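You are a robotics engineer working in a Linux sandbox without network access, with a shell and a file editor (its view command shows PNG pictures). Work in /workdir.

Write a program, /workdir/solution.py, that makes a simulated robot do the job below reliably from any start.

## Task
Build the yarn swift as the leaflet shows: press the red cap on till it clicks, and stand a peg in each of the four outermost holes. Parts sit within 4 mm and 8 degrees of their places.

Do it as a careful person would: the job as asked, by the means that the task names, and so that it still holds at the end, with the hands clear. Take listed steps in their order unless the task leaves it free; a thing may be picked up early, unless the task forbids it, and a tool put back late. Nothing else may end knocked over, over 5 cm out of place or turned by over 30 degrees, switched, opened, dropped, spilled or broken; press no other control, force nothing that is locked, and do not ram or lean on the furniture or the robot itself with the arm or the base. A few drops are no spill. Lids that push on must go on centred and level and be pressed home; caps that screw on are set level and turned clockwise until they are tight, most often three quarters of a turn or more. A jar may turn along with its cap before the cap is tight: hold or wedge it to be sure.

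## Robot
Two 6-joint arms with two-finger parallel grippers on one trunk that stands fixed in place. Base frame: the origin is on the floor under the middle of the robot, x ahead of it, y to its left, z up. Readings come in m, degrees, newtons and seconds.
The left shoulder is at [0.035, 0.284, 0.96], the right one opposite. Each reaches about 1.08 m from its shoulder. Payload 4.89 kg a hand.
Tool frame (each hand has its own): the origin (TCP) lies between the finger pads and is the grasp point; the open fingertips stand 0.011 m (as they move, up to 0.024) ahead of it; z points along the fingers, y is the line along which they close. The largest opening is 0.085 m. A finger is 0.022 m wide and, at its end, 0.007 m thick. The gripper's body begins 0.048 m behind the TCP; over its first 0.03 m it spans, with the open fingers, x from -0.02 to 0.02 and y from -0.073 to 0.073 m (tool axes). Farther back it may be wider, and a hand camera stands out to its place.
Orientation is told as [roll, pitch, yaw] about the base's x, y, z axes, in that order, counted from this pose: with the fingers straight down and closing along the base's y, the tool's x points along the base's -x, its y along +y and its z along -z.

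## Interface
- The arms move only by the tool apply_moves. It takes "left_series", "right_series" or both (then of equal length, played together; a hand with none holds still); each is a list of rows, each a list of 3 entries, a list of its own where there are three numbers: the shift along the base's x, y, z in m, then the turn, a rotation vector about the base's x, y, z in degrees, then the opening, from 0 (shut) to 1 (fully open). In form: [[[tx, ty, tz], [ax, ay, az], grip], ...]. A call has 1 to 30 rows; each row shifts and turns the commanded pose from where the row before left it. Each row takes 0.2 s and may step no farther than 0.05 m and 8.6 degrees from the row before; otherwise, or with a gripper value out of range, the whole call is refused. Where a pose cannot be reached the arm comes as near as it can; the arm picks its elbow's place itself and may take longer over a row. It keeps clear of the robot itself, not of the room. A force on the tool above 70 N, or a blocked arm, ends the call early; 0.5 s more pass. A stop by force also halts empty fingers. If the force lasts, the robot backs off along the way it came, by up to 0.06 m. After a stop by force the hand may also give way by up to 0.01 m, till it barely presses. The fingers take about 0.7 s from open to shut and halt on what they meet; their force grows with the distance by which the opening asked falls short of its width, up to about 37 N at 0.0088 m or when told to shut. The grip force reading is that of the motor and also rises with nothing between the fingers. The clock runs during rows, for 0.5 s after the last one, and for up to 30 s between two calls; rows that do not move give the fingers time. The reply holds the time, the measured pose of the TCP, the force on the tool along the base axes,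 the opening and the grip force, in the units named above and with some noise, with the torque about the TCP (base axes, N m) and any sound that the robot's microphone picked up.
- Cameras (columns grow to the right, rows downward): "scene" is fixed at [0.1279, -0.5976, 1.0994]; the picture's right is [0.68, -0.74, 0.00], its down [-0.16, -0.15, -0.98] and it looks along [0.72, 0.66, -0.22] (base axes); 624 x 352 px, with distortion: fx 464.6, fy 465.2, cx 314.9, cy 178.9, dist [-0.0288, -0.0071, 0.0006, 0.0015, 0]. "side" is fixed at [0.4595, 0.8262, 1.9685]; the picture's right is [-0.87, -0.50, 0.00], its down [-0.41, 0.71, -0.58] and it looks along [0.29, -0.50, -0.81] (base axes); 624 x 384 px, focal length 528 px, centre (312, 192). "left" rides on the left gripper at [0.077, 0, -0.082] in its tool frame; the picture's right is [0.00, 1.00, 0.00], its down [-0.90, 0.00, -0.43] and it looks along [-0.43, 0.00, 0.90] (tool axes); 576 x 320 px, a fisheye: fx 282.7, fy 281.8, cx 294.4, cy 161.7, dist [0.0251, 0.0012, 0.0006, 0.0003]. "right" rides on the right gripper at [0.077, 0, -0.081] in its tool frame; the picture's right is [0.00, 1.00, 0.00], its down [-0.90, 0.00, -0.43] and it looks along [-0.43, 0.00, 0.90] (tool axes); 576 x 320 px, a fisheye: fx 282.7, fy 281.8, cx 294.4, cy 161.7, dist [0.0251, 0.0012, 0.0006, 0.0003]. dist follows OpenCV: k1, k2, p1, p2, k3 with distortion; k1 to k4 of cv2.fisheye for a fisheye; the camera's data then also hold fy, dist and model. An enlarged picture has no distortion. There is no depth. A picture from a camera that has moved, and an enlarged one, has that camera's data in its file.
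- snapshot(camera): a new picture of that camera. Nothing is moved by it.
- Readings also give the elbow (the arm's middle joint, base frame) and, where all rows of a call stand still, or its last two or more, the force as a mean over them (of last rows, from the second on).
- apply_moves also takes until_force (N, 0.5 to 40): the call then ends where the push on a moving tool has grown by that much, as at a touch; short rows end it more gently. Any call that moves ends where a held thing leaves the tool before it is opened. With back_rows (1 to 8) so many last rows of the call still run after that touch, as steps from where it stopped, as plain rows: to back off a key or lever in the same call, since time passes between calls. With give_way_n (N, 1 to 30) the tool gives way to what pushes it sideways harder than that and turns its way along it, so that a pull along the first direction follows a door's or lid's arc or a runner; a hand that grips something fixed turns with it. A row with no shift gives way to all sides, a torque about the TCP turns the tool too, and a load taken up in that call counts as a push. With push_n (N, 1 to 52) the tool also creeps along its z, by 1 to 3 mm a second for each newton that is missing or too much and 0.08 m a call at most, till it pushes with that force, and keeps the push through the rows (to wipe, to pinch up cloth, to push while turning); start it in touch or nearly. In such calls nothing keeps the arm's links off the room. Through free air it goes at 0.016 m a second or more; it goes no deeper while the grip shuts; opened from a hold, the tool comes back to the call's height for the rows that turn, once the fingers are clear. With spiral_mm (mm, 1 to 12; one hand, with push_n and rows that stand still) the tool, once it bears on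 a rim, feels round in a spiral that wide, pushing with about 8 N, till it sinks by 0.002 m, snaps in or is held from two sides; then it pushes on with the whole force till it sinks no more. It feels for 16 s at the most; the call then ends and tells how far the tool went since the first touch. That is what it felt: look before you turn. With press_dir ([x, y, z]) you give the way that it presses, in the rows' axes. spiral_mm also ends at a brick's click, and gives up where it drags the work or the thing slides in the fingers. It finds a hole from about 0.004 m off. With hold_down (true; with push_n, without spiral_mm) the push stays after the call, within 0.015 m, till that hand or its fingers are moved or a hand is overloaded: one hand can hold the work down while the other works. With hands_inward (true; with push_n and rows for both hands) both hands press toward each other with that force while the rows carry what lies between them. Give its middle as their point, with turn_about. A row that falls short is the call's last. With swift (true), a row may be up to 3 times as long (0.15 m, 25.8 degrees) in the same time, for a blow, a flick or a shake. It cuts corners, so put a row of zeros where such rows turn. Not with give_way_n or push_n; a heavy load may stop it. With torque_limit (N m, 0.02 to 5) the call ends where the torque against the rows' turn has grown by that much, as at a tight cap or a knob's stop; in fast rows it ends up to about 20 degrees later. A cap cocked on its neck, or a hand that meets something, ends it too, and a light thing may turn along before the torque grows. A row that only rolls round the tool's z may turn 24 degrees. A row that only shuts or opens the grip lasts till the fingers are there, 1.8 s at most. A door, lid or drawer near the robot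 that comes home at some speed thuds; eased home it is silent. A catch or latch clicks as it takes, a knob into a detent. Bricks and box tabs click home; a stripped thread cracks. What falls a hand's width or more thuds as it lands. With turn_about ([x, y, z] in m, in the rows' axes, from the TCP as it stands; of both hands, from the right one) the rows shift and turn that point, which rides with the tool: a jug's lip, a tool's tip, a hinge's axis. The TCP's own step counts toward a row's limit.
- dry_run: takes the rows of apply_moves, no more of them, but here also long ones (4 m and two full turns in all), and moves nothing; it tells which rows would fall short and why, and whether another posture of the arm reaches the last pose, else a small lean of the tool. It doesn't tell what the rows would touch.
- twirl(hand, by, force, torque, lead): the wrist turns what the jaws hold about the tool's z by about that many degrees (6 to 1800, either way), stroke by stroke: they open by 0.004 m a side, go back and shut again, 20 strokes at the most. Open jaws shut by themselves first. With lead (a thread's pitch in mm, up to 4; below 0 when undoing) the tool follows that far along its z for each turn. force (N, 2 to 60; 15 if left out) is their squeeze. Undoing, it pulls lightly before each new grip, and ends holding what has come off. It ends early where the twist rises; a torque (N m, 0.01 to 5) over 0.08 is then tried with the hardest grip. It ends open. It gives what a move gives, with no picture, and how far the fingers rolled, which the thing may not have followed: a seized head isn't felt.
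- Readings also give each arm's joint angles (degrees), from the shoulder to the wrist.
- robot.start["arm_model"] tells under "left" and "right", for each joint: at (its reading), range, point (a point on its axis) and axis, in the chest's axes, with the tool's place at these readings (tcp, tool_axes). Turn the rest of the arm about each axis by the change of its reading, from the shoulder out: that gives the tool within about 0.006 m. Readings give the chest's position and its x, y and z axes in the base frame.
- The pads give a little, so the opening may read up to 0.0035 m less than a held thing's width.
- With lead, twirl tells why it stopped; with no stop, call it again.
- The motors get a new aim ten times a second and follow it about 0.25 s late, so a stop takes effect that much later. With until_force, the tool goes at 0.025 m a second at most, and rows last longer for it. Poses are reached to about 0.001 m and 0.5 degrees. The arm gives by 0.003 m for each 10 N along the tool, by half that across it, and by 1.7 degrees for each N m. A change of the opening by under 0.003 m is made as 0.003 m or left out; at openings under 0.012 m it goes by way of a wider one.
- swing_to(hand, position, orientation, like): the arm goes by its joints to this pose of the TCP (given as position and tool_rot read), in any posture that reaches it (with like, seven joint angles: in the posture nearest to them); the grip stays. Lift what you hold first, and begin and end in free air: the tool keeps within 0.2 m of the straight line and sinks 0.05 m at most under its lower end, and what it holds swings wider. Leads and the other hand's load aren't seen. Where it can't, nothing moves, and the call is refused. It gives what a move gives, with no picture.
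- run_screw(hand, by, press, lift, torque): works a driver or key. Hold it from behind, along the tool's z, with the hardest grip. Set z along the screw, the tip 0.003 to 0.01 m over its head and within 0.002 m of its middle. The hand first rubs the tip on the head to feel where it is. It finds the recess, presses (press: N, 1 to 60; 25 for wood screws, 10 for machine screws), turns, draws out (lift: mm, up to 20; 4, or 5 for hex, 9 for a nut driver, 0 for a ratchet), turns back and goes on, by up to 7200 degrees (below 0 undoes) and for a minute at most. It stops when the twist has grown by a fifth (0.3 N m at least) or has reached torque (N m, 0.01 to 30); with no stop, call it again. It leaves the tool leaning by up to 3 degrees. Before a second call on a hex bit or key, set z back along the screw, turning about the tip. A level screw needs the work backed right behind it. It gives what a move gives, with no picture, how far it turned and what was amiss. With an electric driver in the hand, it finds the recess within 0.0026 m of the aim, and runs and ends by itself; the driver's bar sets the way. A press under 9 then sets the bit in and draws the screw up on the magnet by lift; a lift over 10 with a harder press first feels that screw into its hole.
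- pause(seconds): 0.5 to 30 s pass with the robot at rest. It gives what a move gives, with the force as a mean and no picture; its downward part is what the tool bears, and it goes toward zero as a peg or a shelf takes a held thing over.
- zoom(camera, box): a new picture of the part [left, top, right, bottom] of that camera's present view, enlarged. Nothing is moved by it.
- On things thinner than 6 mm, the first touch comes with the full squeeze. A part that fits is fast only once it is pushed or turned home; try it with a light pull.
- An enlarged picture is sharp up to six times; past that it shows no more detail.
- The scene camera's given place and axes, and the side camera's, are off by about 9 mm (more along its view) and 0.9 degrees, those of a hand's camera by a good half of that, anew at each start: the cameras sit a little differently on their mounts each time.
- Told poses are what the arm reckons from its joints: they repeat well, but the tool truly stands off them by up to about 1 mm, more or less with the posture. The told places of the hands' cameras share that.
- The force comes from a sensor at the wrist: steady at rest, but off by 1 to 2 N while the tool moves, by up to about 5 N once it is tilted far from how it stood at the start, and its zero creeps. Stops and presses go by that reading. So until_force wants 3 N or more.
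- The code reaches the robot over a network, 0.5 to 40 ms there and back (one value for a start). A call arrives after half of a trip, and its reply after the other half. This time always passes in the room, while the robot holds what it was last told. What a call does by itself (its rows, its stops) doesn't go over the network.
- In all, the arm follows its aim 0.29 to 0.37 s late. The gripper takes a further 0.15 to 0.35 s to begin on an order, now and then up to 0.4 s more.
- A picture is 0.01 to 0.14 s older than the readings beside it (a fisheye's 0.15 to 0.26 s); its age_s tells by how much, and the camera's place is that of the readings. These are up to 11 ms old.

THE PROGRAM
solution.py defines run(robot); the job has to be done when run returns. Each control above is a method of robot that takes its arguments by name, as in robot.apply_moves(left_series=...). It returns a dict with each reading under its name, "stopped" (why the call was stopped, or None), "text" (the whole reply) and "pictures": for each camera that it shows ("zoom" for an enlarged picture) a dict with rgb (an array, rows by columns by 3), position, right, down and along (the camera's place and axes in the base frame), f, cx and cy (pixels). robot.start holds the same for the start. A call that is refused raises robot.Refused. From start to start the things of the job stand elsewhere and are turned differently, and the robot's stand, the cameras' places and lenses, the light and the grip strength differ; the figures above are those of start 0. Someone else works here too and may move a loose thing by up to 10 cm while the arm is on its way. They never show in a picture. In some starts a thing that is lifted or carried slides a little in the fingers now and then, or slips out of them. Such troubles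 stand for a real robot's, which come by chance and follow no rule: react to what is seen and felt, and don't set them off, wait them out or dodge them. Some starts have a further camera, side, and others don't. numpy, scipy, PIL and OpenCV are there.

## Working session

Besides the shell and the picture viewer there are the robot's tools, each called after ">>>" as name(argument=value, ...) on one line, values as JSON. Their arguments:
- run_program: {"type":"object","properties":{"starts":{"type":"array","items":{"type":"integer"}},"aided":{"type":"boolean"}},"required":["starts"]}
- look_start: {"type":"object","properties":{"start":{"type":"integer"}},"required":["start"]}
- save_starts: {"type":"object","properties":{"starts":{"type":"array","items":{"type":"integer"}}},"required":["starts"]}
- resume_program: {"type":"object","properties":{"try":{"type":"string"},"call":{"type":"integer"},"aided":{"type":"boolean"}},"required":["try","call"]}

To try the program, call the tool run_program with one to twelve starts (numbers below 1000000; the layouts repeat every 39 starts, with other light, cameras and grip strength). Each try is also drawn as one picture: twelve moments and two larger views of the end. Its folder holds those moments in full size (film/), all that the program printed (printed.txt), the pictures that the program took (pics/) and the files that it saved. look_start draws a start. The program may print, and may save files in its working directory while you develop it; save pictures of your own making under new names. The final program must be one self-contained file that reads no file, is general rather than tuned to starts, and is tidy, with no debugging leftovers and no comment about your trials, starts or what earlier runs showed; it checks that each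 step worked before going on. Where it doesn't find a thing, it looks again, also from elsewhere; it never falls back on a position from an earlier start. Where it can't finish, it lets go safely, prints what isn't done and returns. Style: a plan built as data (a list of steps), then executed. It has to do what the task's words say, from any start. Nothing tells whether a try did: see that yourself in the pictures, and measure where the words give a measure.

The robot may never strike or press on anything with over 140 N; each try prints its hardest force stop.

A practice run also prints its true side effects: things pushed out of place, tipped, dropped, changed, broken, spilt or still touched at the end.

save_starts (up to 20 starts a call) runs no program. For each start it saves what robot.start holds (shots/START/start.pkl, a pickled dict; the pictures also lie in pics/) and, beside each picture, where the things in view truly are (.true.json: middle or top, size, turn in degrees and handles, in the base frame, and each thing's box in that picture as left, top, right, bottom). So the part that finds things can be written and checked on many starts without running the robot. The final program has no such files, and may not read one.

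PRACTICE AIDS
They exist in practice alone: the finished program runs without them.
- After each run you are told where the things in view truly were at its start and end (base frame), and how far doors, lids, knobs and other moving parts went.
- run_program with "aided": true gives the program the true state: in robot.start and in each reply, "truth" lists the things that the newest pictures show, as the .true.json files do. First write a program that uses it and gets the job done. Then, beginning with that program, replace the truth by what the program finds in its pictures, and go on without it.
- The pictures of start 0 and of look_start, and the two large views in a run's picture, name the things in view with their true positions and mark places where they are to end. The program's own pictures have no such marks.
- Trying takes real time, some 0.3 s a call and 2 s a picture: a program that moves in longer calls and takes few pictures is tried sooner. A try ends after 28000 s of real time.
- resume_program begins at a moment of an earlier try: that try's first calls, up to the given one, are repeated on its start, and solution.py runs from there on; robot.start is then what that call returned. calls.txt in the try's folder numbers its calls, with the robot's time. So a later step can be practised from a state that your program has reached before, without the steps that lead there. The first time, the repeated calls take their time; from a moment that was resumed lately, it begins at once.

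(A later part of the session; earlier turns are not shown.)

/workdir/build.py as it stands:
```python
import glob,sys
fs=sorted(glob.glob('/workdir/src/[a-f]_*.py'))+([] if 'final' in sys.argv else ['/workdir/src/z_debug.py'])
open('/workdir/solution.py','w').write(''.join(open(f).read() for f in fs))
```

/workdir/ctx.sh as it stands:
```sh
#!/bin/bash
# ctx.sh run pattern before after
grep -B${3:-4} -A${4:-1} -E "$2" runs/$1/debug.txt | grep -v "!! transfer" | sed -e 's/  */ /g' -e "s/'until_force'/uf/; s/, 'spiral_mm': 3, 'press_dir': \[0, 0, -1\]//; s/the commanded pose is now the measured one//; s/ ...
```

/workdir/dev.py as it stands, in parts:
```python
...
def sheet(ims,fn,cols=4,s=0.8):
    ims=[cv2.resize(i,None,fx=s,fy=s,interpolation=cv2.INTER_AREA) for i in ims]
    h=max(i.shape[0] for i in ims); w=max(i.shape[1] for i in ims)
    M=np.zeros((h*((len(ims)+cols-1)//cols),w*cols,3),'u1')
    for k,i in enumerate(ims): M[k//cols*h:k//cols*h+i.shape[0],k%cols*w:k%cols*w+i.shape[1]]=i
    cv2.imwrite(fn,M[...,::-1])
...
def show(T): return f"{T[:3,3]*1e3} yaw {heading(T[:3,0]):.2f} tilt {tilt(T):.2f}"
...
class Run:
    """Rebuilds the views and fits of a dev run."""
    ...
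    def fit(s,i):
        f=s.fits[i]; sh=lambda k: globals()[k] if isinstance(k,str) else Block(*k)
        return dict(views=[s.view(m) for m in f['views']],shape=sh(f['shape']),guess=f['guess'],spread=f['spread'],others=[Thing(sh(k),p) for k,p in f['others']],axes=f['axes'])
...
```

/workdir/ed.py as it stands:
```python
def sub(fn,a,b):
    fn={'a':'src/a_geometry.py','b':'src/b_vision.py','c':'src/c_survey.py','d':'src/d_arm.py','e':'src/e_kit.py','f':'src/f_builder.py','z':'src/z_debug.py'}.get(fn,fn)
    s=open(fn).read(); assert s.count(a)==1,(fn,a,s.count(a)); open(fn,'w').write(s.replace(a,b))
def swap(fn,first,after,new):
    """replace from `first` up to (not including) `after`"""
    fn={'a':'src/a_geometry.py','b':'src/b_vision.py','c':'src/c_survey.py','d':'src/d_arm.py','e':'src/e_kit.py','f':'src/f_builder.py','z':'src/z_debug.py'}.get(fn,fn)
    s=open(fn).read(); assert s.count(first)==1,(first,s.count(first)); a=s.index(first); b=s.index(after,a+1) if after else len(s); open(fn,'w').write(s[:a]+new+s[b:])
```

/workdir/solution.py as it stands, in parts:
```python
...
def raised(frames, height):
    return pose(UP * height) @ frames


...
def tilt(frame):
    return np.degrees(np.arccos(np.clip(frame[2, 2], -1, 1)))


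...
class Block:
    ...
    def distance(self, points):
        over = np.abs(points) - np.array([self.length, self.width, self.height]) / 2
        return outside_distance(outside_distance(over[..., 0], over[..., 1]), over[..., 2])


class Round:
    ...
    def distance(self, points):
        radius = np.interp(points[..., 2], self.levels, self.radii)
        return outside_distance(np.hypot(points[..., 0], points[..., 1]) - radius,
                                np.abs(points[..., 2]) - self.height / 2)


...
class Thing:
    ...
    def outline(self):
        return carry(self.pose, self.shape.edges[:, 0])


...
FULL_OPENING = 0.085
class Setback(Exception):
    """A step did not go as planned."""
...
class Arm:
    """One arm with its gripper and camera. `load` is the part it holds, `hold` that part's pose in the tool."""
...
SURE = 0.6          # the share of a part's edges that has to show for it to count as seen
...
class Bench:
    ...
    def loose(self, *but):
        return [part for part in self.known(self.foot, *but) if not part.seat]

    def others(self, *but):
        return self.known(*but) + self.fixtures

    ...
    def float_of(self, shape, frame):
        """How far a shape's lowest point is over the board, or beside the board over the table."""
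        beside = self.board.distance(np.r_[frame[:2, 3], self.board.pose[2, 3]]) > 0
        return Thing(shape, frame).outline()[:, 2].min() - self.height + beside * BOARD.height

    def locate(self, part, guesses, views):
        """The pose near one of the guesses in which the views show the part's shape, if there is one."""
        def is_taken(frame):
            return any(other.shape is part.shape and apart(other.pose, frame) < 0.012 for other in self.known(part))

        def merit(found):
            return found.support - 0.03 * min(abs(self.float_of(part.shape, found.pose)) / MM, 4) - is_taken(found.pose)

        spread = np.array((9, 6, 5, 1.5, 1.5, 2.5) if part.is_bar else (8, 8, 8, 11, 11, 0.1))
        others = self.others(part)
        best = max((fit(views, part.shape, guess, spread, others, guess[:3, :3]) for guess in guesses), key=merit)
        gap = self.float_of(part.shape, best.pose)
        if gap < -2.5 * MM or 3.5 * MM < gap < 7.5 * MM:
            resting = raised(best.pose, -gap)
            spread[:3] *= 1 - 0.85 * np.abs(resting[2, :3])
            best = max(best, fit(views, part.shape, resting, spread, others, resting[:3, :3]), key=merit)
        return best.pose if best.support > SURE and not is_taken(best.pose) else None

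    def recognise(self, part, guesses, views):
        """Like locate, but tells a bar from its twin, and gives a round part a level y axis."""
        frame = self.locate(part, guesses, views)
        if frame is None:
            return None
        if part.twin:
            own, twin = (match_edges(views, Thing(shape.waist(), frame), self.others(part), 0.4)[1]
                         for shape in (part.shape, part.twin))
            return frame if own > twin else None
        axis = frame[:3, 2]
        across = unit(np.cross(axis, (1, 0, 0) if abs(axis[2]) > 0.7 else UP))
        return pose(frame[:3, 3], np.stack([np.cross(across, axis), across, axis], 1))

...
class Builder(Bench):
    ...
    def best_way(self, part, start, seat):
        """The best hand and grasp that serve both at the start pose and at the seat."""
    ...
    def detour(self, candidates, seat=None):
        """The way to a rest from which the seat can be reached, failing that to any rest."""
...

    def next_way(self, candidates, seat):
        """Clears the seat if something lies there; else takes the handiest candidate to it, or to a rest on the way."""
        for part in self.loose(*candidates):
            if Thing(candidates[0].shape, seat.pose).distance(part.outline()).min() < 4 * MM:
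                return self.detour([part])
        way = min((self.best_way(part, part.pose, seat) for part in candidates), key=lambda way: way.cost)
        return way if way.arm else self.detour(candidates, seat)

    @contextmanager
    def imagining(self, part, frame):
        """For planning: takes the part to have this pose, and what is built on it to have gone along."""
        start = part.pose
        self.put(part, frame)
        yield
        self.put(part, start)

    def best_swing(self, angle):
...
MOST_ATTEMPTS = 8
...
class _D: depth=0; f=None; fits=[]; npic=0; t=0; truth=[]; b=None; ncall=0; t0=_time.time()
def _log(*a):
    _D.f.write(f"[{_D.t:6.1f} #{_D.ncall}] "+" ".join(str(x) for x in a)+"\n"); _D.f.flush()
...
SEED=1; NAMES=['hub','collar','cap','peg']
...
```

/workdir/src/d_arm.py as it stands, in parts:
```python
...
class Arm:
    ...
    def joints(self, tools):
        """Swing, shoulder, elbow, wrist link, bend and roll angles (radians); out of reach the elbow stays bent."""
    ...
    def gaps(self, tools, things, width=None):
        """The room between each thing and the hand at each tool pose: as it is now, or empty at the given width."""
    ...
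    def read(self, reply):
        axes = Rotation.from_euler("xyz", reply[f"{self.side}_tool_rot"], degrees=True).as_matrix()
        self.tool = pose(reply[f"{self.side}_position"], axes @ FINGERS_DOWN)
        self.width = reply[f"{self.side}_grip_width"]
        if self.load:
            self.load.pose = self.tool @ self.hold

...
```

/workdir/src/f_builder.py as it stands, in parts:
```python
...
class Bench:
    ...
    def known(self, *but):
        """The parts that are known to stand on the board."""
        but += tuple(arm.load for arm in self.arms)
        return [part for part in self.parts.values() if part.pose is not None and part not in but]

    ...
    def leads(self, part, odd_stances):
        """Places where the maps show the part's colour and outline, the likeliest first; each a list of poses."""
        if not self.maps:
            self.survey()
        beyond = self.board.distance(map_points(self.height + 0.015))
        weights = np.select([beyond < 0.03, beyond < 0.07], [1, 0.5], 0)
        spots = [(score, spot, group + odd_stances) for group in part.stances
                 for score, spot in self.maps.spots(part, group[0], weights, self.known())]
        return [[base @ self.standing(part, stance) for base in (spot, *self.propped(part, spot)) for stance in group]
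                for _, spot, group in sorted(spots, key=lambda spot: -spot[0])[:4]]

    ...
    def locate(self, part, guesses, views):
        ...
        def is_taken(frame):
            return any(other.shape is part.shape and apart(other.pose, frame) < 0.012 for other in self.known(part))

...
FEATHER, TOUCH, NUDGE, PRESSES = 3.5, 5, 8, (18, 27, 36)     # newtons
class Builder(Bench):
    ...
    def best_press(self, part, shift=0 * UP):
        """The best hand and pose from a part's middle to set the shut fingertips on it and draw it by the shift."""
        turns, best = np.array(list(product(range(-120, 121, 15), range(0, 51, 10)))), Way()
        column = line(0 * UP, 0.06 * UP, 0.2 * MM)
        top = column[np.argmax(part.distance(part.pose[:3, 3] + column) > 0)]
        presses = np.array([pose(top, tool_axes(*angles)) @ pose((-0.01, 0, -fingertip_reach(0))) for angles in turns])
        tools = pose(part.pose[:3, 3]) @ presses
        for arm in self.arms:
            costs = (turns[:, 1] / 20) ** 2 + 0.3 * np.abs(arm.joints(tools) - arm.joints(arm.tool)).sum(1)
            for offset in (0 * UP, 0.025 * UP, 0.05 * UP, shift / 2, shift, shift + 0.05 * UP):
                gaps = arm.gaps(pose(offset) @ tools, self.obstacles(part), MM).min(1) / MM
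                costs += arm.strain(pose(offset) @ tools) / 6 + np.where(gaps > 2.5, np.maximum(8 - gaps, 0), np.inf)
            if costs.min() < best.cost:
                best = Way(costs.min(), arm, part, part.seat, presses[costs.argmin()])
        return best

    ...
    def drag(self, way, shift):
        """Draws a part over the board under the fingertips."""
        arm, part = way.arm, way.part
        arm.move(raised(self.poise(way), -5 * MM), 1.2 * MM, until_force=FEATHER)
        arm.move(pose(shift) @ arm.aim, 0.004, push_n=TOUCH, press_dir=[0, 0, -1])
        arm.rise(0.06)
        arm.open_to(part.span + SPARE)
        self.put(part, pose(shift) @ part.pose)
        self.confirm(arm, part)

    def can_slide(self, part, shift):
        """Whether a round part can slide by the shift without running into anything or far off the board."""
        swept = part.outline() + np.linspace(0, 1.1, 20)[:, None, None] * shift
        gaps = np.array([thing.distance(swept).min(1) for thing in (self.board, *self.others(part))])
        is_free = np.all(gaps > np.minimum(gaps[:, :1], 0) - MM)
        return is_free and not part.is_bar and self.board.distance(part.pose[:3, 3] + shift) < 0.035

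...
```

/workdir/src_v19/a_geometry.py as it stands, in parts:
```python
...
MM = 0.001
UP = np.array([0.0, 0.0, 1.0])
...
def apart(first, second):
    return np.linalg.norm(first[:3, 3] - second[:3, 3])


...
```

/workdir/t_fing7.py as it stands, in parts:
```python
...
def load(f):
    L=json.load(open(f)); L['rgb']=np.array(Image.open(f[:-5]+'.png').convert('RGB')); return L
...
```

```bash
cd /workdir; python3 - <<'E'
from ed import *
sub('f',"return any(other.shape is part.shape and apart(other.pose, frame) < 0.012 for other in self.known(part))","return not part.is_bar and any(apart(other.pose, frame) < 0.012 for other in self.known(part))")
sub('f','"""Whether a round part can slide','"""Whether a part can slide')
sub('f',"return is_free and not part.is_bar and self.board","return is_free and self.board")
sub('f',"""            costs = (turns[:, 1] / 20) ** 2 + 0.3 * np.abs(arm.joints(tools) - arm.joints(arm.tool)).sum(1)
            for offset in (0 * UP, 0.025""","""            costs = (turns[:, 1] / 20) ** 2 + 0.3 * np.abs(arm.joints(tools) - arm.joints(arm.tool)).sum(1)
            costs[arm.gaps(tools, [part], MM)[:, 0] < -1.5 * MM] = np.inf
            for offset in (0 * UP, 0.025""")
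sub('f',"0.004, push_n=TOUCH, press_dir","0.004, push_n=NUDGE if part.is_bar else TOUCH, press_dir")
E
timeout 300 python3 t_move.py 1 100 "cross foot" "lower arm" "upper arm" 2>&1 | tail -20; cat t_map.py; ls runs/021_start118/pics | sed -n '150,200p' | grep png | tr '\n' ' '
```

```text
9 lower arm tilt 0 ok 1 ['drag lower arm y90 l-0 left [-36.96 -15.31]'] xy [887.38 377.5 ] yaw 0 gap 19.5 fixture 12s
2 lower arm tilt 0 ok 1 ['drag lower arm y-90 l-0 left [-36.96  15.31]'] xy [774.9  427.84] yaw 0 gap 19.2 fixture 8s
12 lower arm tilt 0 ok 1 ['drag lower arm y90 l-0 left [-36.96 -15.31]'] xy [892.07 276.17] yaw 0 gap 20.8 fixture 9s
17 lower arm tilt 0 ok 1 ['drag lower arm y-90 l-0 left [-36.96 -15.31]'] xy [799.57 388.92] yaw 0 gap 8.1 fixture 6s
14 lower arm tilt 0 ok 1 ['drag lower arm y-90 l-0 left [-36.96 -15.31]'] xy [893.43 387.75] yaw 0 gap 9.3 fixture 6s
19 cross foot tilt 0 ok 1 ['drag cross foot y15 l-0 left [-36.96  15.31]'] xy [826.25 257.62] yaw 0 gap 18.4 fixture 25s
19 cross foot tilt 0 ok 1 ['drag cross foot y15 l10 left [-28.28 -28.28]'] xy [944.62 271.03] yaw 0 gap 5.0 fixture 22s
19 lower arm tilt 0 ok 1 ['drag lower arm y90 l-0 left [-40.   0.]'] xy [848.44 330.87] yaw 0 gap 16.1 fixture 8s
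Counter({('ok', ()): 92, ('ok', ('drag',)): 8})
exec(open('t_plan.py').read().split("if __name__")[0])
import io,contextlib,copy as cp
Builder.transfer=fake; Builder.lose=lambda s,p:None
def swing(self,angle):
    self.put(self.rotor[0],self.rotor[0].pose@level(0,angle)); self.note='r'
Builder.swing_rotor=swing
name,stance=sys.argv[1:3]; rng=np.random.default_rng(0)
for s in map(int,sys.argv[3:]):
    b=world(s); b.t=time.time(); steps=[st for st in PLAN[3:-3] if st.action not in (Builder.press_cap,Builder.align_rotor)]
    idx=[i for i,st in enumerate(steps) if st.details==((name,) if name!='peg' else (4,))][0]
    with contextlib.redirect_stdout(io.StringIO()):
        for st in steps[:idx]:
            for _ in range(4):
                if not st.is_done(b,*st.details): st.action(b,*st.details)
    part=b.parts[name] if name!='peg' else [p for p in b.pegs if not p.seat][0]; st=steps[idx]
    keep={p:(p.pose,p.seat) for p in b.parts.values()}; S=dict(over=OVERTURNED,lying=LYING[0],up=UPRIGHT)[stance]
    print(name,stance,s,b.foot.pose[:2,3])
    for x in np.arange(.15,-.23,-.03):
        row=''
        for y in np.arange(0,-.5,-.025):
            for p,(a,c) in keep.items(): p.pose,p.seat=a,c
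            xy=b.foot.pose[:2,3]+(x,y); on=b.board.distance(np.r_[xy,.745][None])[0]<0
            P=level((*xy,.749 if on else .741),rng.uniform(-180,180))@b.standing(part,S)
            if min(o.distance(Thing(part.shape,P).outline()).min() for o in b.others(part))<.006: row+=' .'; continue
            part.pose=P; n=0; b.note=''
            try:
                with contextlib.redirect_stdout(io.StringIO()):
                    while not st.is_done(b,*st.details) and n<7: st.action(b,*st.details); n+=1
                row+=(b.note or ' ')+(str(n) if n<7 else 'L')
            except Setback: row+=' X'
        print(f"{x:5.2f}",row,flush=True)
250_right.png 252_right.png 254_right.png 256_zoom.png 258_zoom.png 267_zoom.png 270_zoom.png 272_zoom.png 276_zoom.png 281_zoom.png 287_zoom.png 291_zoom.png 293_zoom.png 296_zoom.png 298_zoom.png 300_zoom.png 312_zoom.png 314_zoom.png 317_left.png 319_left.png 321_left.png 326_right.png 328_right.png 330_right.png 332_zoom.png 334_zoom.png 
```

```bash
cd /workdir; ls runs/021_start118/pics | grep -E "(left|right).png" | tr '\n' ' '; python3 - <<'E'
exec(open('dev.py').read())
fs=[f for f in sorted(glob.glob('runs/021_start118/pics/*.png')) if re.search('(left|right)',f) and 379<int(os.path.basename(f).split('_')[0])<400][:6]
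print(fs); sheet([np.array(Image.open(f).convert('RGB')) for f in fs],'tmp/show.png',cols=3,s=.85)
E
```

```text
000_left.png 000_right.png 003_left.png 006_left.png 008_left.png 012_right.png 015_right.png 017_right.png 131_left.png 133_left.png 135_left.png 138_right.png 141_right.png 143_right.png 242_left.png 244_left.png 247_left.png 250_right.png 252_right.png 254_right.png 317_left.png 319_left.png 321_left.png 326_right.png 328_right.png 330_right.png 364_left.png 366_left.png 368_left.png 372_right.png 374_right.png 376_right.png 431_left.png 433_left.png 435_left.png 438_right.png 440_right.png 442_right.png 454_left.png 456_left.png 458_left.png 461_right.png 463_right.png 465_right.png 482_left.png 484_left.png 486_left.png 489_right.png 491_right.png 493_right.png 505_left.png 507_left.png 509_left.png 512_right.png 514_right.png 516_right.png 542_left.png 545_left.png 547_left.png 550_right.png 552_right.png 554_right.png 565_left.png 567_left.png 569_left.png 572_right.png 574_right.png 576_right.png 593_left.png 595_left.png 597_left.png 600_right.png 602_right.png 604_right.png 616_left.png 618_left.png 620_left.png 623_right.png 625_right.png 627_right.png 644_left.png 646_left.png 648_left.png 651_right.png 653_right.png 655_right.png 666_left.png 668_left.png 670_left.png 673_right.png 675_right.png 677_right.png 703_left.png 705_left.png 707_left.png 710_right.png 712_right.png 714_right.png 726_left.png 728_left.png 730_left.png 733_right.png 735_right.png 737_right.png 754_left.png 756_left.png 758_left.png 761_right.png 763_right.png 765_right.png 776_left.png 778_left.png 780_left.png 783_right.png 785_right.png 787_right.png []Traceback (most recent call last):
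  File "<stdin>", line 3, in <module>
  File "<string>", line 16, in sheet
ValueError: max() iterable argument is empty
```

View /workdir/tmp/show.png

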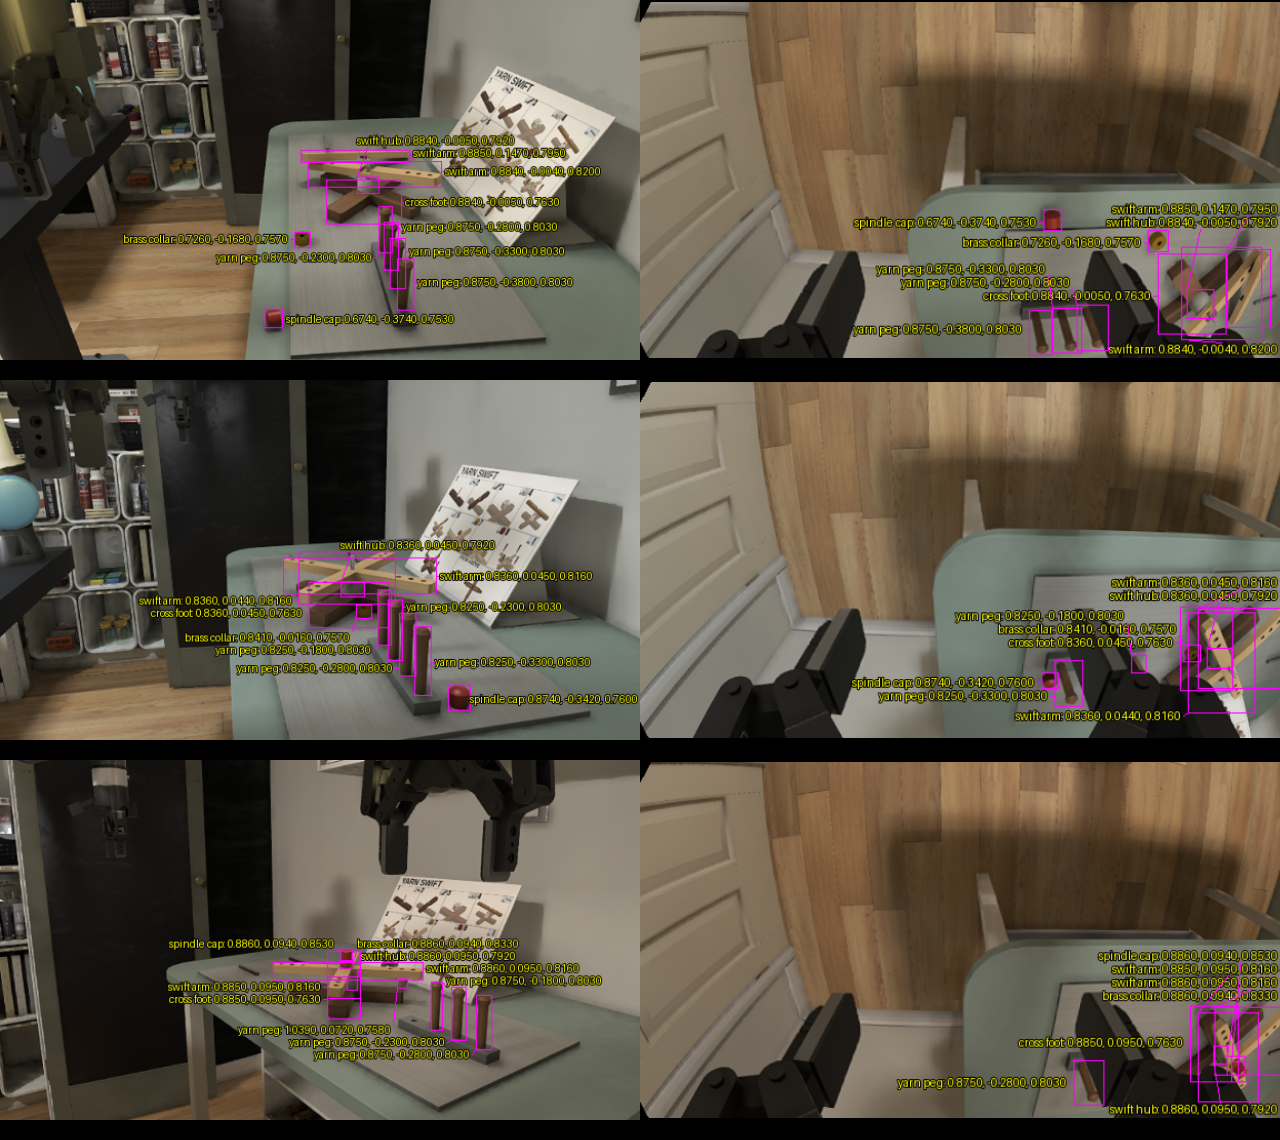

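```bash
cd /workdir; python3 - <<'E'
exec(open('dev.py').read())
fs=[f for f in sorted(glob.glob('runs/021_start118/pics/*.png')) if re.search('(left|right)',f) and 430<int(os.path.basename(f).split('_')[0])<445][:6]
print(fs); sheet([np.array(Image.open(f).convert('RGB')) for f in fs],'tmp/survey118.png',cols=3,s=.85)
E
```

```text
['runs/021_start118/pics/431_left.png', 'runs/021_start118/pics/433_left.png', 'runs/021_start118/pics/435_left.png', 'runs/021_start118/pics/438_right.png', 'runs/021_start118/pics/440_right.png', 'runs/021_start118/pics/442_right.png']
```

View /workdir/tmp/survey118.png

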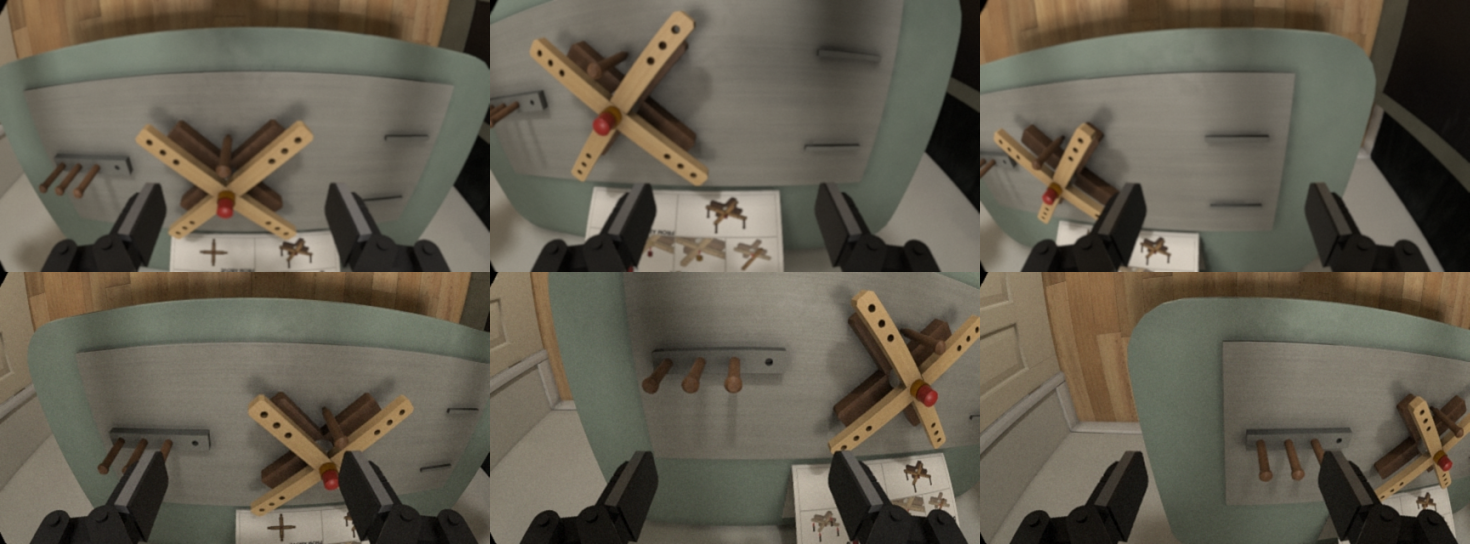

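```bash
cd /workdir; python3 - <<'E'
from ed import *
sub('f',"for _, spot, group in sorted(spots, key=lambda spot: -spot[0])[:4]]","for _, spot, group in sorted(spots, key=lambda spot: -spot[0])[:7 if odd_stances else 4]]")
E
./ctx.sh 019_start97 "DROPPED upper" 0 40 210 | grep -E "DROPPED|FOLLOW|fit|!!" | head -24; grep -l "arm is not to be found\|foot is not to be found" runs/*/debug.txt
```

```text
[ 307.8 #135] DROPPED upper arm [843.4 87.4 915. ]
[ 309.2 #136] !! place the upper arm left the fingers
[ 312.4 #138] FOLLOW_UP upper arm [883.84 -3.57 815.46] yaw 46.0 tilt 0.0
[ 323.5 #143] fit53 UPPER_ARM [141, 143] sup 0.17 [873.05 -5.1 815.29] yaw 45.5 tilt 0.8 d [-8.59 6.7 -0.17] [-0.3 0.7 -0.47] | swift arm err [-10.95 -1.1 -4.71] yaw -41.0 tilt 9 0.7s
[ 323.5 #143] fit54 UPPER_ARM [141, 143] sup 0.14 [869.82 -5.22 822.05] yaw 46.6 tilt 1.6 d [-10.92 8.94 -9.4 ] [-0.19 1.57 0.66] | swift arm err [-14.18 -1.22 2.05] yaw -41.0 tilt 9 0.5s
[ 344.5 #158] FOLLOW_UP upper arm [894. 137. 757.73] yaw 34.0 tilt 0.0
[ 351.4 #162] fit55 UPPER_ARM [160, 162] sup 0.23 [884.02 150.33 755.86] yaw 27.6 tilt 0.2 d [-0.83 16.63 -1.87] [ 0.08 0.21 -6.42] | swift arm err [ -0.98 3.33 -39.14] yaw 28.0 tilt 162 0.5s
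[ 351.4 #162] fit56 UPPER_ARM [160, 162] sup 0.19 [876.66 145.16 806.52] yaw 27.6 tilt 13.0 d [-12.15 16.46 -1.9 ] [ 0.04 -2.54 -6.26] | swift arm err [-8.34 -1.84 11.52] yaw 28.0 tilt 162 0.6s
[ 351.4 #162] fit57 UPPER_ARM [160, 162] sup 0.20 [902.86 160.16 758.58] yaw 27.5 tilt 1.7 d [21.26 -0.01 0.28] [ 0.24 -1.85 -0.06] | swift arm err [ 17.86 13.16 -36.42] yaw 28.0 tilt 162 0.6s
[ 351.4 #162] FOLLOW_UP upper arm [960. 182. 757.73] yaw 34.0 tilt 0.0
[ 358.1 #166] fit58 UPPER_ARM [164, 166] sup 0.19 [951.66 172.45 759.53] yaw 33.8 tilt 0.8 d [-12.26 -3.26 1.8 ] [ 0.06 0.81 -0.23] | swift arm err [ 66.66 25.45 -35.47] yaw 28.0 tilt 162 2.1s
[ 358.1 #166] fit59 UPPER_ARM [164, 166] sup 0.17 [971.67 194.75 773.42] yaw 32.8 tilt 2.8 d [15.87 4.04 3.6 ] [-0.32 -1.77 -1.21] | swift arm err [ 86.67 47.75 -21.58] yaw 28.0 tilt 162 2.1s
[ 358.1 #166] FOLLOW_UP upper arm [1044. -25. 757.73] yaw -38.0 tilt 0.0
[ 370.9 #171] fit60 UPPER_ARM [169, 171] sup 0.16 [1054.91 -39.14 753.83] yaw -36.0 tilt 1.2 d [17.3 -4.43 -3.89] [-0.26 -1.12 1.95] | yarn swift project board err [164.91 -34.14 0.83] yaw -90.0 tilt 0 0.6s
[ 370.9 #171] fit61 UPPER_ARM [169, 171] sup 0.18 [1039.07 -27.03 770.88] yaw -32.3 tilt 5.0 d [-3.13 -4.64 -3.43] [-0.04 0. 5.66] | yarn swift project board err [149.07 -22.03 17.88] yaw -90.0 tilt 0 0.9s
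[ 370.9 #171] FOLLOW_UP upper arm [1101. 92. 757.73] yaw -2.0 tilt 0.0
[ 384.5 #176] fit62 UPPER_ARM [174, 176] sup 0.10 [1088.41 88.37 755.26] yaw 1.4 tilt 1.6 d [-12.45 -4.06 -2.47] [0.01 1.64 3.35] | yarn swift leaflet err [-118.59 95.37 -117.74] yaw -87.0 tilt 0 0.8s
[ 384.5 #176] fit63 UPPER_ARM [174, 176] sup 0.08 [1088.92 90.83 759.19] yaw -0.1 tilt 3.9 d [-11.6 -1.6 -14.44] [-0.18 -1.07 1.86] | yarn swift leaflet err [-118.08 97.83 -113.81] yaw -87.0 tilt 0 0.7s
[ 403.6 #189] FOLLOW_UP upper arm [894. 137. 757.73] yaw 34.0 tilt 0.0
[ 413.1 #194] fit64 UPPER_ARM [192, 194] sup 0.19 [894.82 148.77 752.18] yaw 29.6 tilt 0.7 d [ 7.26 9.3 -5.55] [-0.04 -0.74 -4.39] | swift arm err [ 9.82 1.77 -42.82] yaw 28.0 tilt 162 1.2s
[ 413.1 #194] fit65 UPPER_ARM [192, 194] sup 0.09 [902.38 149.39 766.78] yaw 34.0 tilt 89.9 d [13.88 3.05 -5.58] [-0.07 0.02 -2.06] | swift arm err [ 17.38 2.39 -28.22] yaw 28.0 tilt 162 0.7s
[ 413.1 #194] fit66 UPPER_ARM [192, 194] sup 0.18 [903.07 125.17 772.31] yaw 29.3 tilt 90.2 d [ 0.9 -8.59 -14.88] [-0.14 4.68 0.67] | swift arm err [ 18.07 -21.83 -22.69] yaw 28.0 tilt 162 0.7s
[ 413.1 #194] fit67 UPPER_ARM [192, 194] sup 0.24 [878.2 145.23 807.25] yaw 27.9 tilt 13.2 d [-11.08 15.66 -0.85] [-0.11 -2.35 -5.91] | swift arm err [-6.8 -1.77 12.25] yaw 28.0 tilt 162 0.5s
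[ 413.1 #194] fit68 UPPER_ARM [192, 194] sup 0.19 [896.79 142.2 808.49] yaw 31.9 tilt 89.3 d [ 1.81 -2. -2.75] [-0.15 -1.99 -3.67] | swift arm err [11.79 -4.8 13.49] yaw 28.0 tilt 162 0.5s
runs/008_start1/debug.txt
runs/018_start78/debug.txt
runs/019_start94/debug.txt
runs/019_start97/debug.txt
```

```bash
cd /workdir; for r in 018_start78 019_start94; do ./ctx.sh $r "DROPPED (upper|lower|cross)" 0 40 200 | grep -E "DROPPED|fit" | head -7; done; cat > t_wide.py <<'E'
exec(open('dev.py').read())
r=Run(sys.argv[1])
for i in map(int,sys.argv[2:]):
    a=r.fit(i)
    for spreads in ([(12,12,12,8,6,5)]*3,[(15,15,15,10,8,6),(8,8,8,6,4,3),(6,5,5,3,2,2)]):
        g=a['guess']; t=time.time()
        for sp in spreads:
            f=fit(a['views'],a['shape'],g,sp,a['others'],g[:3,:3]); g=f.pose
            print(i,sp,f'{f.support:.2f}',show(g),f'{time.time()-t:.1f}s')
E
python3 t_wide.py 019_start97 56 67 55
```

```text
[ 148.8 #72] DROPPED cross foot [846.1 143.5 923.6]
[ 161.3 #79] fit31 CROSS_FOOT [77, 79] sup 0.11 [885.01 94.03 762.35] yaw 44.9 tilt 0.0 d [-0.27 -0.82 -1.29] [-0. 0.03 -0.2 ] | yarn swift project board err [-4.99 -0.97 9.35] yaw -90.0 tilt 0 0.4s
[ 161.3 #79] fit32 CROSS_FOOT [77, 79] sup 0.08 [885.64 96.55 771.54] yaw 44.7 tilt 0.2 d [ 1.97 0.51 -8.09] [ 0.19 -0.1 -0.33] | yarn swift project board err [-4.36 1.55 18.54] yaw -90.0 tilt 0 0.3s
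[ 189.8 #98] fit33 CROSS_FOOT [96, 98] sup 0.37 [882.34 269.85 754.65] yaw 10.0 tilt 0.1 d [ 2.05 9.64 -8.89] [-0. -0.13 0.03] | cross foot err [ 4.34 11.85 -16.35] yaw 10.0 tilt 90 0.8s
[ 189.8 #98] fit34 CROSS_FOOT [96, 98] sup 0.22 [878.36 261.7 764.25] yaw 12.1 tilt 2.7 d [-5.33 -7.33 0.42] [-0.17 2.81 2.08] | cross foot err [ 0.36 3.7 -6.75] yaw 10.0 tilt 90 0.5s
[ 196.1 #102] fit35 CROSS_FOOT [100, 102] sup 0.13 [1048.22 234.15 756.44] yaw -36.0 tilt 0.6 d [-11.41 -1.8 -7.1 ] [-0.18 0.53 -6.03] | cross foot err [170.22 -23.85 -14.56] yaw 10.0 tilt 90 0.4s
[ 196.1 #102] fit36 CROSS_FOOT [100, 102] sup 0.13 [1036.51 242.85 764.42] yaw -35.8 tilt 2.0 d [-14.58 0.15 -0.47] [-0.08 1.51 0.23] | cross foot err [158.51 -15.15 -6.58] yaw 10.0 tilt 90 0.3s
[ 152.3 #73] DROPPED cross foot [851. 61.9 908.4]
[ 166.1 #80] fit32 CROSS_FOOT [78, 80] sup 0.10 [885.48 95.64 755.91] yaw 44.9 tilt 0.2 d [ 0.85 -0.63 -7.3 ] [ 0.18 -0.05 -0.22] | yarn swift project board err [-4.52 0.64 2.91] yaw -90.0 tilt 0 0.4s
[ 166.1 #80] fit33 CROSS_FOOT [78, 80] sup 0.09 [885.55 95.03 778.04] yaw 44.9 tilt 0.0 d [ 0.47 -1.1 -1.18] [-0.04 -0.01 -0.27] | spindle foot err [ -0.45 1.03 -23.96] yaw -45.0 tilt 0 0.4s
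[ 166.1 #80] fit34 CROSS_FOOT [78, 80] sup 0.07 [885.82 95.46 763.71] yaw 44.7 tilt 0.3 d [ 0.12 -0.37 0.21] [ 0.1 0.06 -0.24] | yarn swift project board err [-4.18 0.46 10.71] yaw -90.0 tilt 0 0.4s
[ 196.1 #99] fit35 CROSS_FOOT [97, 99] sup 0.63 [824.57 260.18 761.39] yaw 1.8 tilt 0.4 d [-0.42 0.19 -1.93] [ 0.39 0.11 -0.22] | cross foot err [ 0.57 0.18 -1.61] yaw -178.0 tilt 180 2.1s
[ 202.9 #103] fit36 CROSS_FOOT [101, 103] sup 0.06 [1034.66 233.66 759.21] yaw -14.8 tilt 0.6 d [15.88 -5.67 -4.11] [-0.04 0.6 -4.79] | yarn swift project board err [144.66 138.66 6.21] yaw -90.0 tilt
[ 202.9 #103] fit37 CROSS_FOOT [101, 103] sup 0.07 [1035.46 237.81 764.53] yaw -14.7 tilt 0.4 d [-0.28 4.22 -0.17] [ 0.02 -0.15 0.05] | yarn swift project board err [145.46 142.81 11.53] yaw -90.0 til
56 (12, 12, 12, 8, 6, 5) 0.37 [896.08 158.92 814.96] yaw 26.63 tilt 20.25 0.7s
56 (12, 12, 12, 8, 6, 5) 0.37 [894.49 159.19 817.53] yaw 26.52 tilt 21.80 1.4s
56 (12, 12, 12, 8, 6, 5) 0.43 [899.93 157.15 813.53] yaw 28.22 tilt 20.19 2.2s
56 (15, 15, 15, 10, 8, 6) 0.34 [895.27 159.01 816.84] yaw 26.57 tilt 22.13 0.8s
56 (8, 8, 8, 6, 4, 3) 0.32 [894.7  159.47 816.81] yaw 26.57 tilt 22.85 1.5s
56 (6, 5, 5, 3, 2, 2) 0.32 [896.64 160.8  816.12] yaw 26.24 tilt 22.78 2.2s
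67 (12, 12, 12, 8, 6, 5) 0.38 [884.28 148.75 819.44] yaw 28.21 tilt 19.95 0.7s
67 (12, 12, 12, 8, 6, 5) 0.41 [884.18 148.55 819.68] yaw 28.18 tilt 20.14 1.5s
67 (12, 12, 12, 8, 6, 5) 0.41 [884.18 148.55 819.68] yaw 28.18 tilt 20.14 2.3s
67 (15, 15, 15, 10, 8, 6) 0.37 [887.49 150.24 818.01] yaw 28.20 tilt 20.09 0.8s
67 (8, 8, 8, 6, 4, 3) 0.41 [886.49 149.8  818.56] yaw 28.18 tilt 20.04 1.5s
67 (6, 5, 5, 3, 2, 2) 0.38 [886.88 150.03 818.49] yaw 28.19 tilt 19.82 2.3s
55 (12, 12, 12, 8, 6, 5) 0.29 [892.85 154.46 775.93] yaw 27.79 tilt 7.60 0.9s
55 (12, 12, 12, 8, 6, 5) 0.92 [884.46 147.72 793.99] yaw 27.93 tilt 16.66 1.8s
55 (12, 12, 12, 8, 6, 5) 0.92 [884.44 147.62 794.12] yaw 27.93 tilt 17.46 2.6s
55 (15, 15, 15, 10, 8, 6) 0.87 [884.52 147.71 794.01] yaw 27.93 tilt 17.04 1.2s
55 (8, 8, 8, 6, 4, 3) 0.92 [884.44 147.62 794.12] yaw 27.93 tilt 17.47 2.0s
55 (6, 5, 5, 3, 2, 2) 0.92 [884.44 147.61 794.13] yaw 27.93 tilt 17.50 2.8s
```

```bash
cd /workdir; python3 - <<'E'
from ed import *
swap('f',"        spread = np.array((9, 6, 5, 1.5, 1.5, 2.5) if part.is_bar","    def recognise(",'''        def search(guess, spread):
            return fit(views, part.shape, guess, spread, self.others(part), guess[:3, :3])

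        spread = np.array((9, 6, 5, 1.5, 1.5, 2.5) if part.is_bar else (8, 8, 8, 11, 11, 0.1))
        best = max((search(guess, spread) for guess in guesses), key=merit)
        if part.is_bar and best.support < SURE:
            rough = [search(guess, (15, 15, 15, 10, 8, 6)).pose for guess in guesses]
            best = max((search(guess, (10, 10, 10, 7, 5, 4)) for guess in rough), key=merit)
        gap = self.float_of(part.shape, best.pose)
        if gap < -2.5 * MM or 3.5 * MM < gap < 7.5 * MM:
            resting = raised(best.pose, -gap)
            best = max(best, search(resting, spread * np.r_[1 - 0.85 * np.abs(resting[2, :3]), 1, 1, 1]), key=merit)
        return best.pose if best.support > SURE and not is_taken(best.pose) else None

''')
swap('f',"    def next_way(self","    @contextmanager",'''    def next_way(self, candidates, seat):
        """Takes the handiest candidate to the seat, or to a rest on the way.

        What lies in the seat, or is heavy and leans on the swift's arms, is cleared away first.
        """
        for part in self.loose():
            keep_free = [bar for bar in self.rotor if bar.seat and part.is_bar and tilt(part.pose) > 6]
            keep_free += [] if part in candidates else [Thing(candidates[0].shape, seat.pose)]
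            if any(thing.distance(part.outline()).min() < 4 * MM for thing in keep_free):
                return self.detour([part])
        way = min((self.best_way(part, part.pose, seat) for part in candidates), key=lambda way: way.cost)
        return way if way.arm else self.detour(candidates, seat)

''')
E
cat > hack_bars.py <<'E'

# ---- DEV: forced drops of bars, and the run ends once the arms are on
_rng=np.random.default_rng(0); _todo=[]; _follow=Arm.follow
def _f2(s,tools,**o):
    if not _D.__dict__.get('seeded'):
        _D.seeded=1; global _rng
        _rng=np.random.default_rng(int(s.lens['rgb'].sum())+SEED); _todo.extend(NAMES)
    key=s.load and s.load.name
    if key in _todo and not o and apart(tools[0],tools[-1])>.08 and np.linalg.norm((tools[0]-tools[-1])[:2,3])>.05:
        _todo.remove(key); n=max(1,int(_rng.uniform(.3,.7)*len(tools))); p=s.load
        if n>1: _follow(s,tools[:n-1])
        s.load=None; s.grip=(p.span+.006)/FULL_OPENING; _follow(s,tools[n-1:n+1]); _log('DROPPED',p.name,s.tool[:3,3]*1e3)
        s.grip=0; s.load=p; _follow(s,[s.aim]); raise Setback('forced drop')
    return _follow(s,tools,**o)
Arm.follow=_f2
PLAN=PLAN[:7]+PLAN[-1:]; MOST_ATTEMPTS=5
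E
python3 build.py; echo "SEED=1; NAMES=['lower arm','upper arm']" >> solution.py; cat hack_bars.py >> solution.py; awk 'length>120{print FILENAME": "FNR": "length}' src/[a-f]*.py
```

```text
(no output)
```

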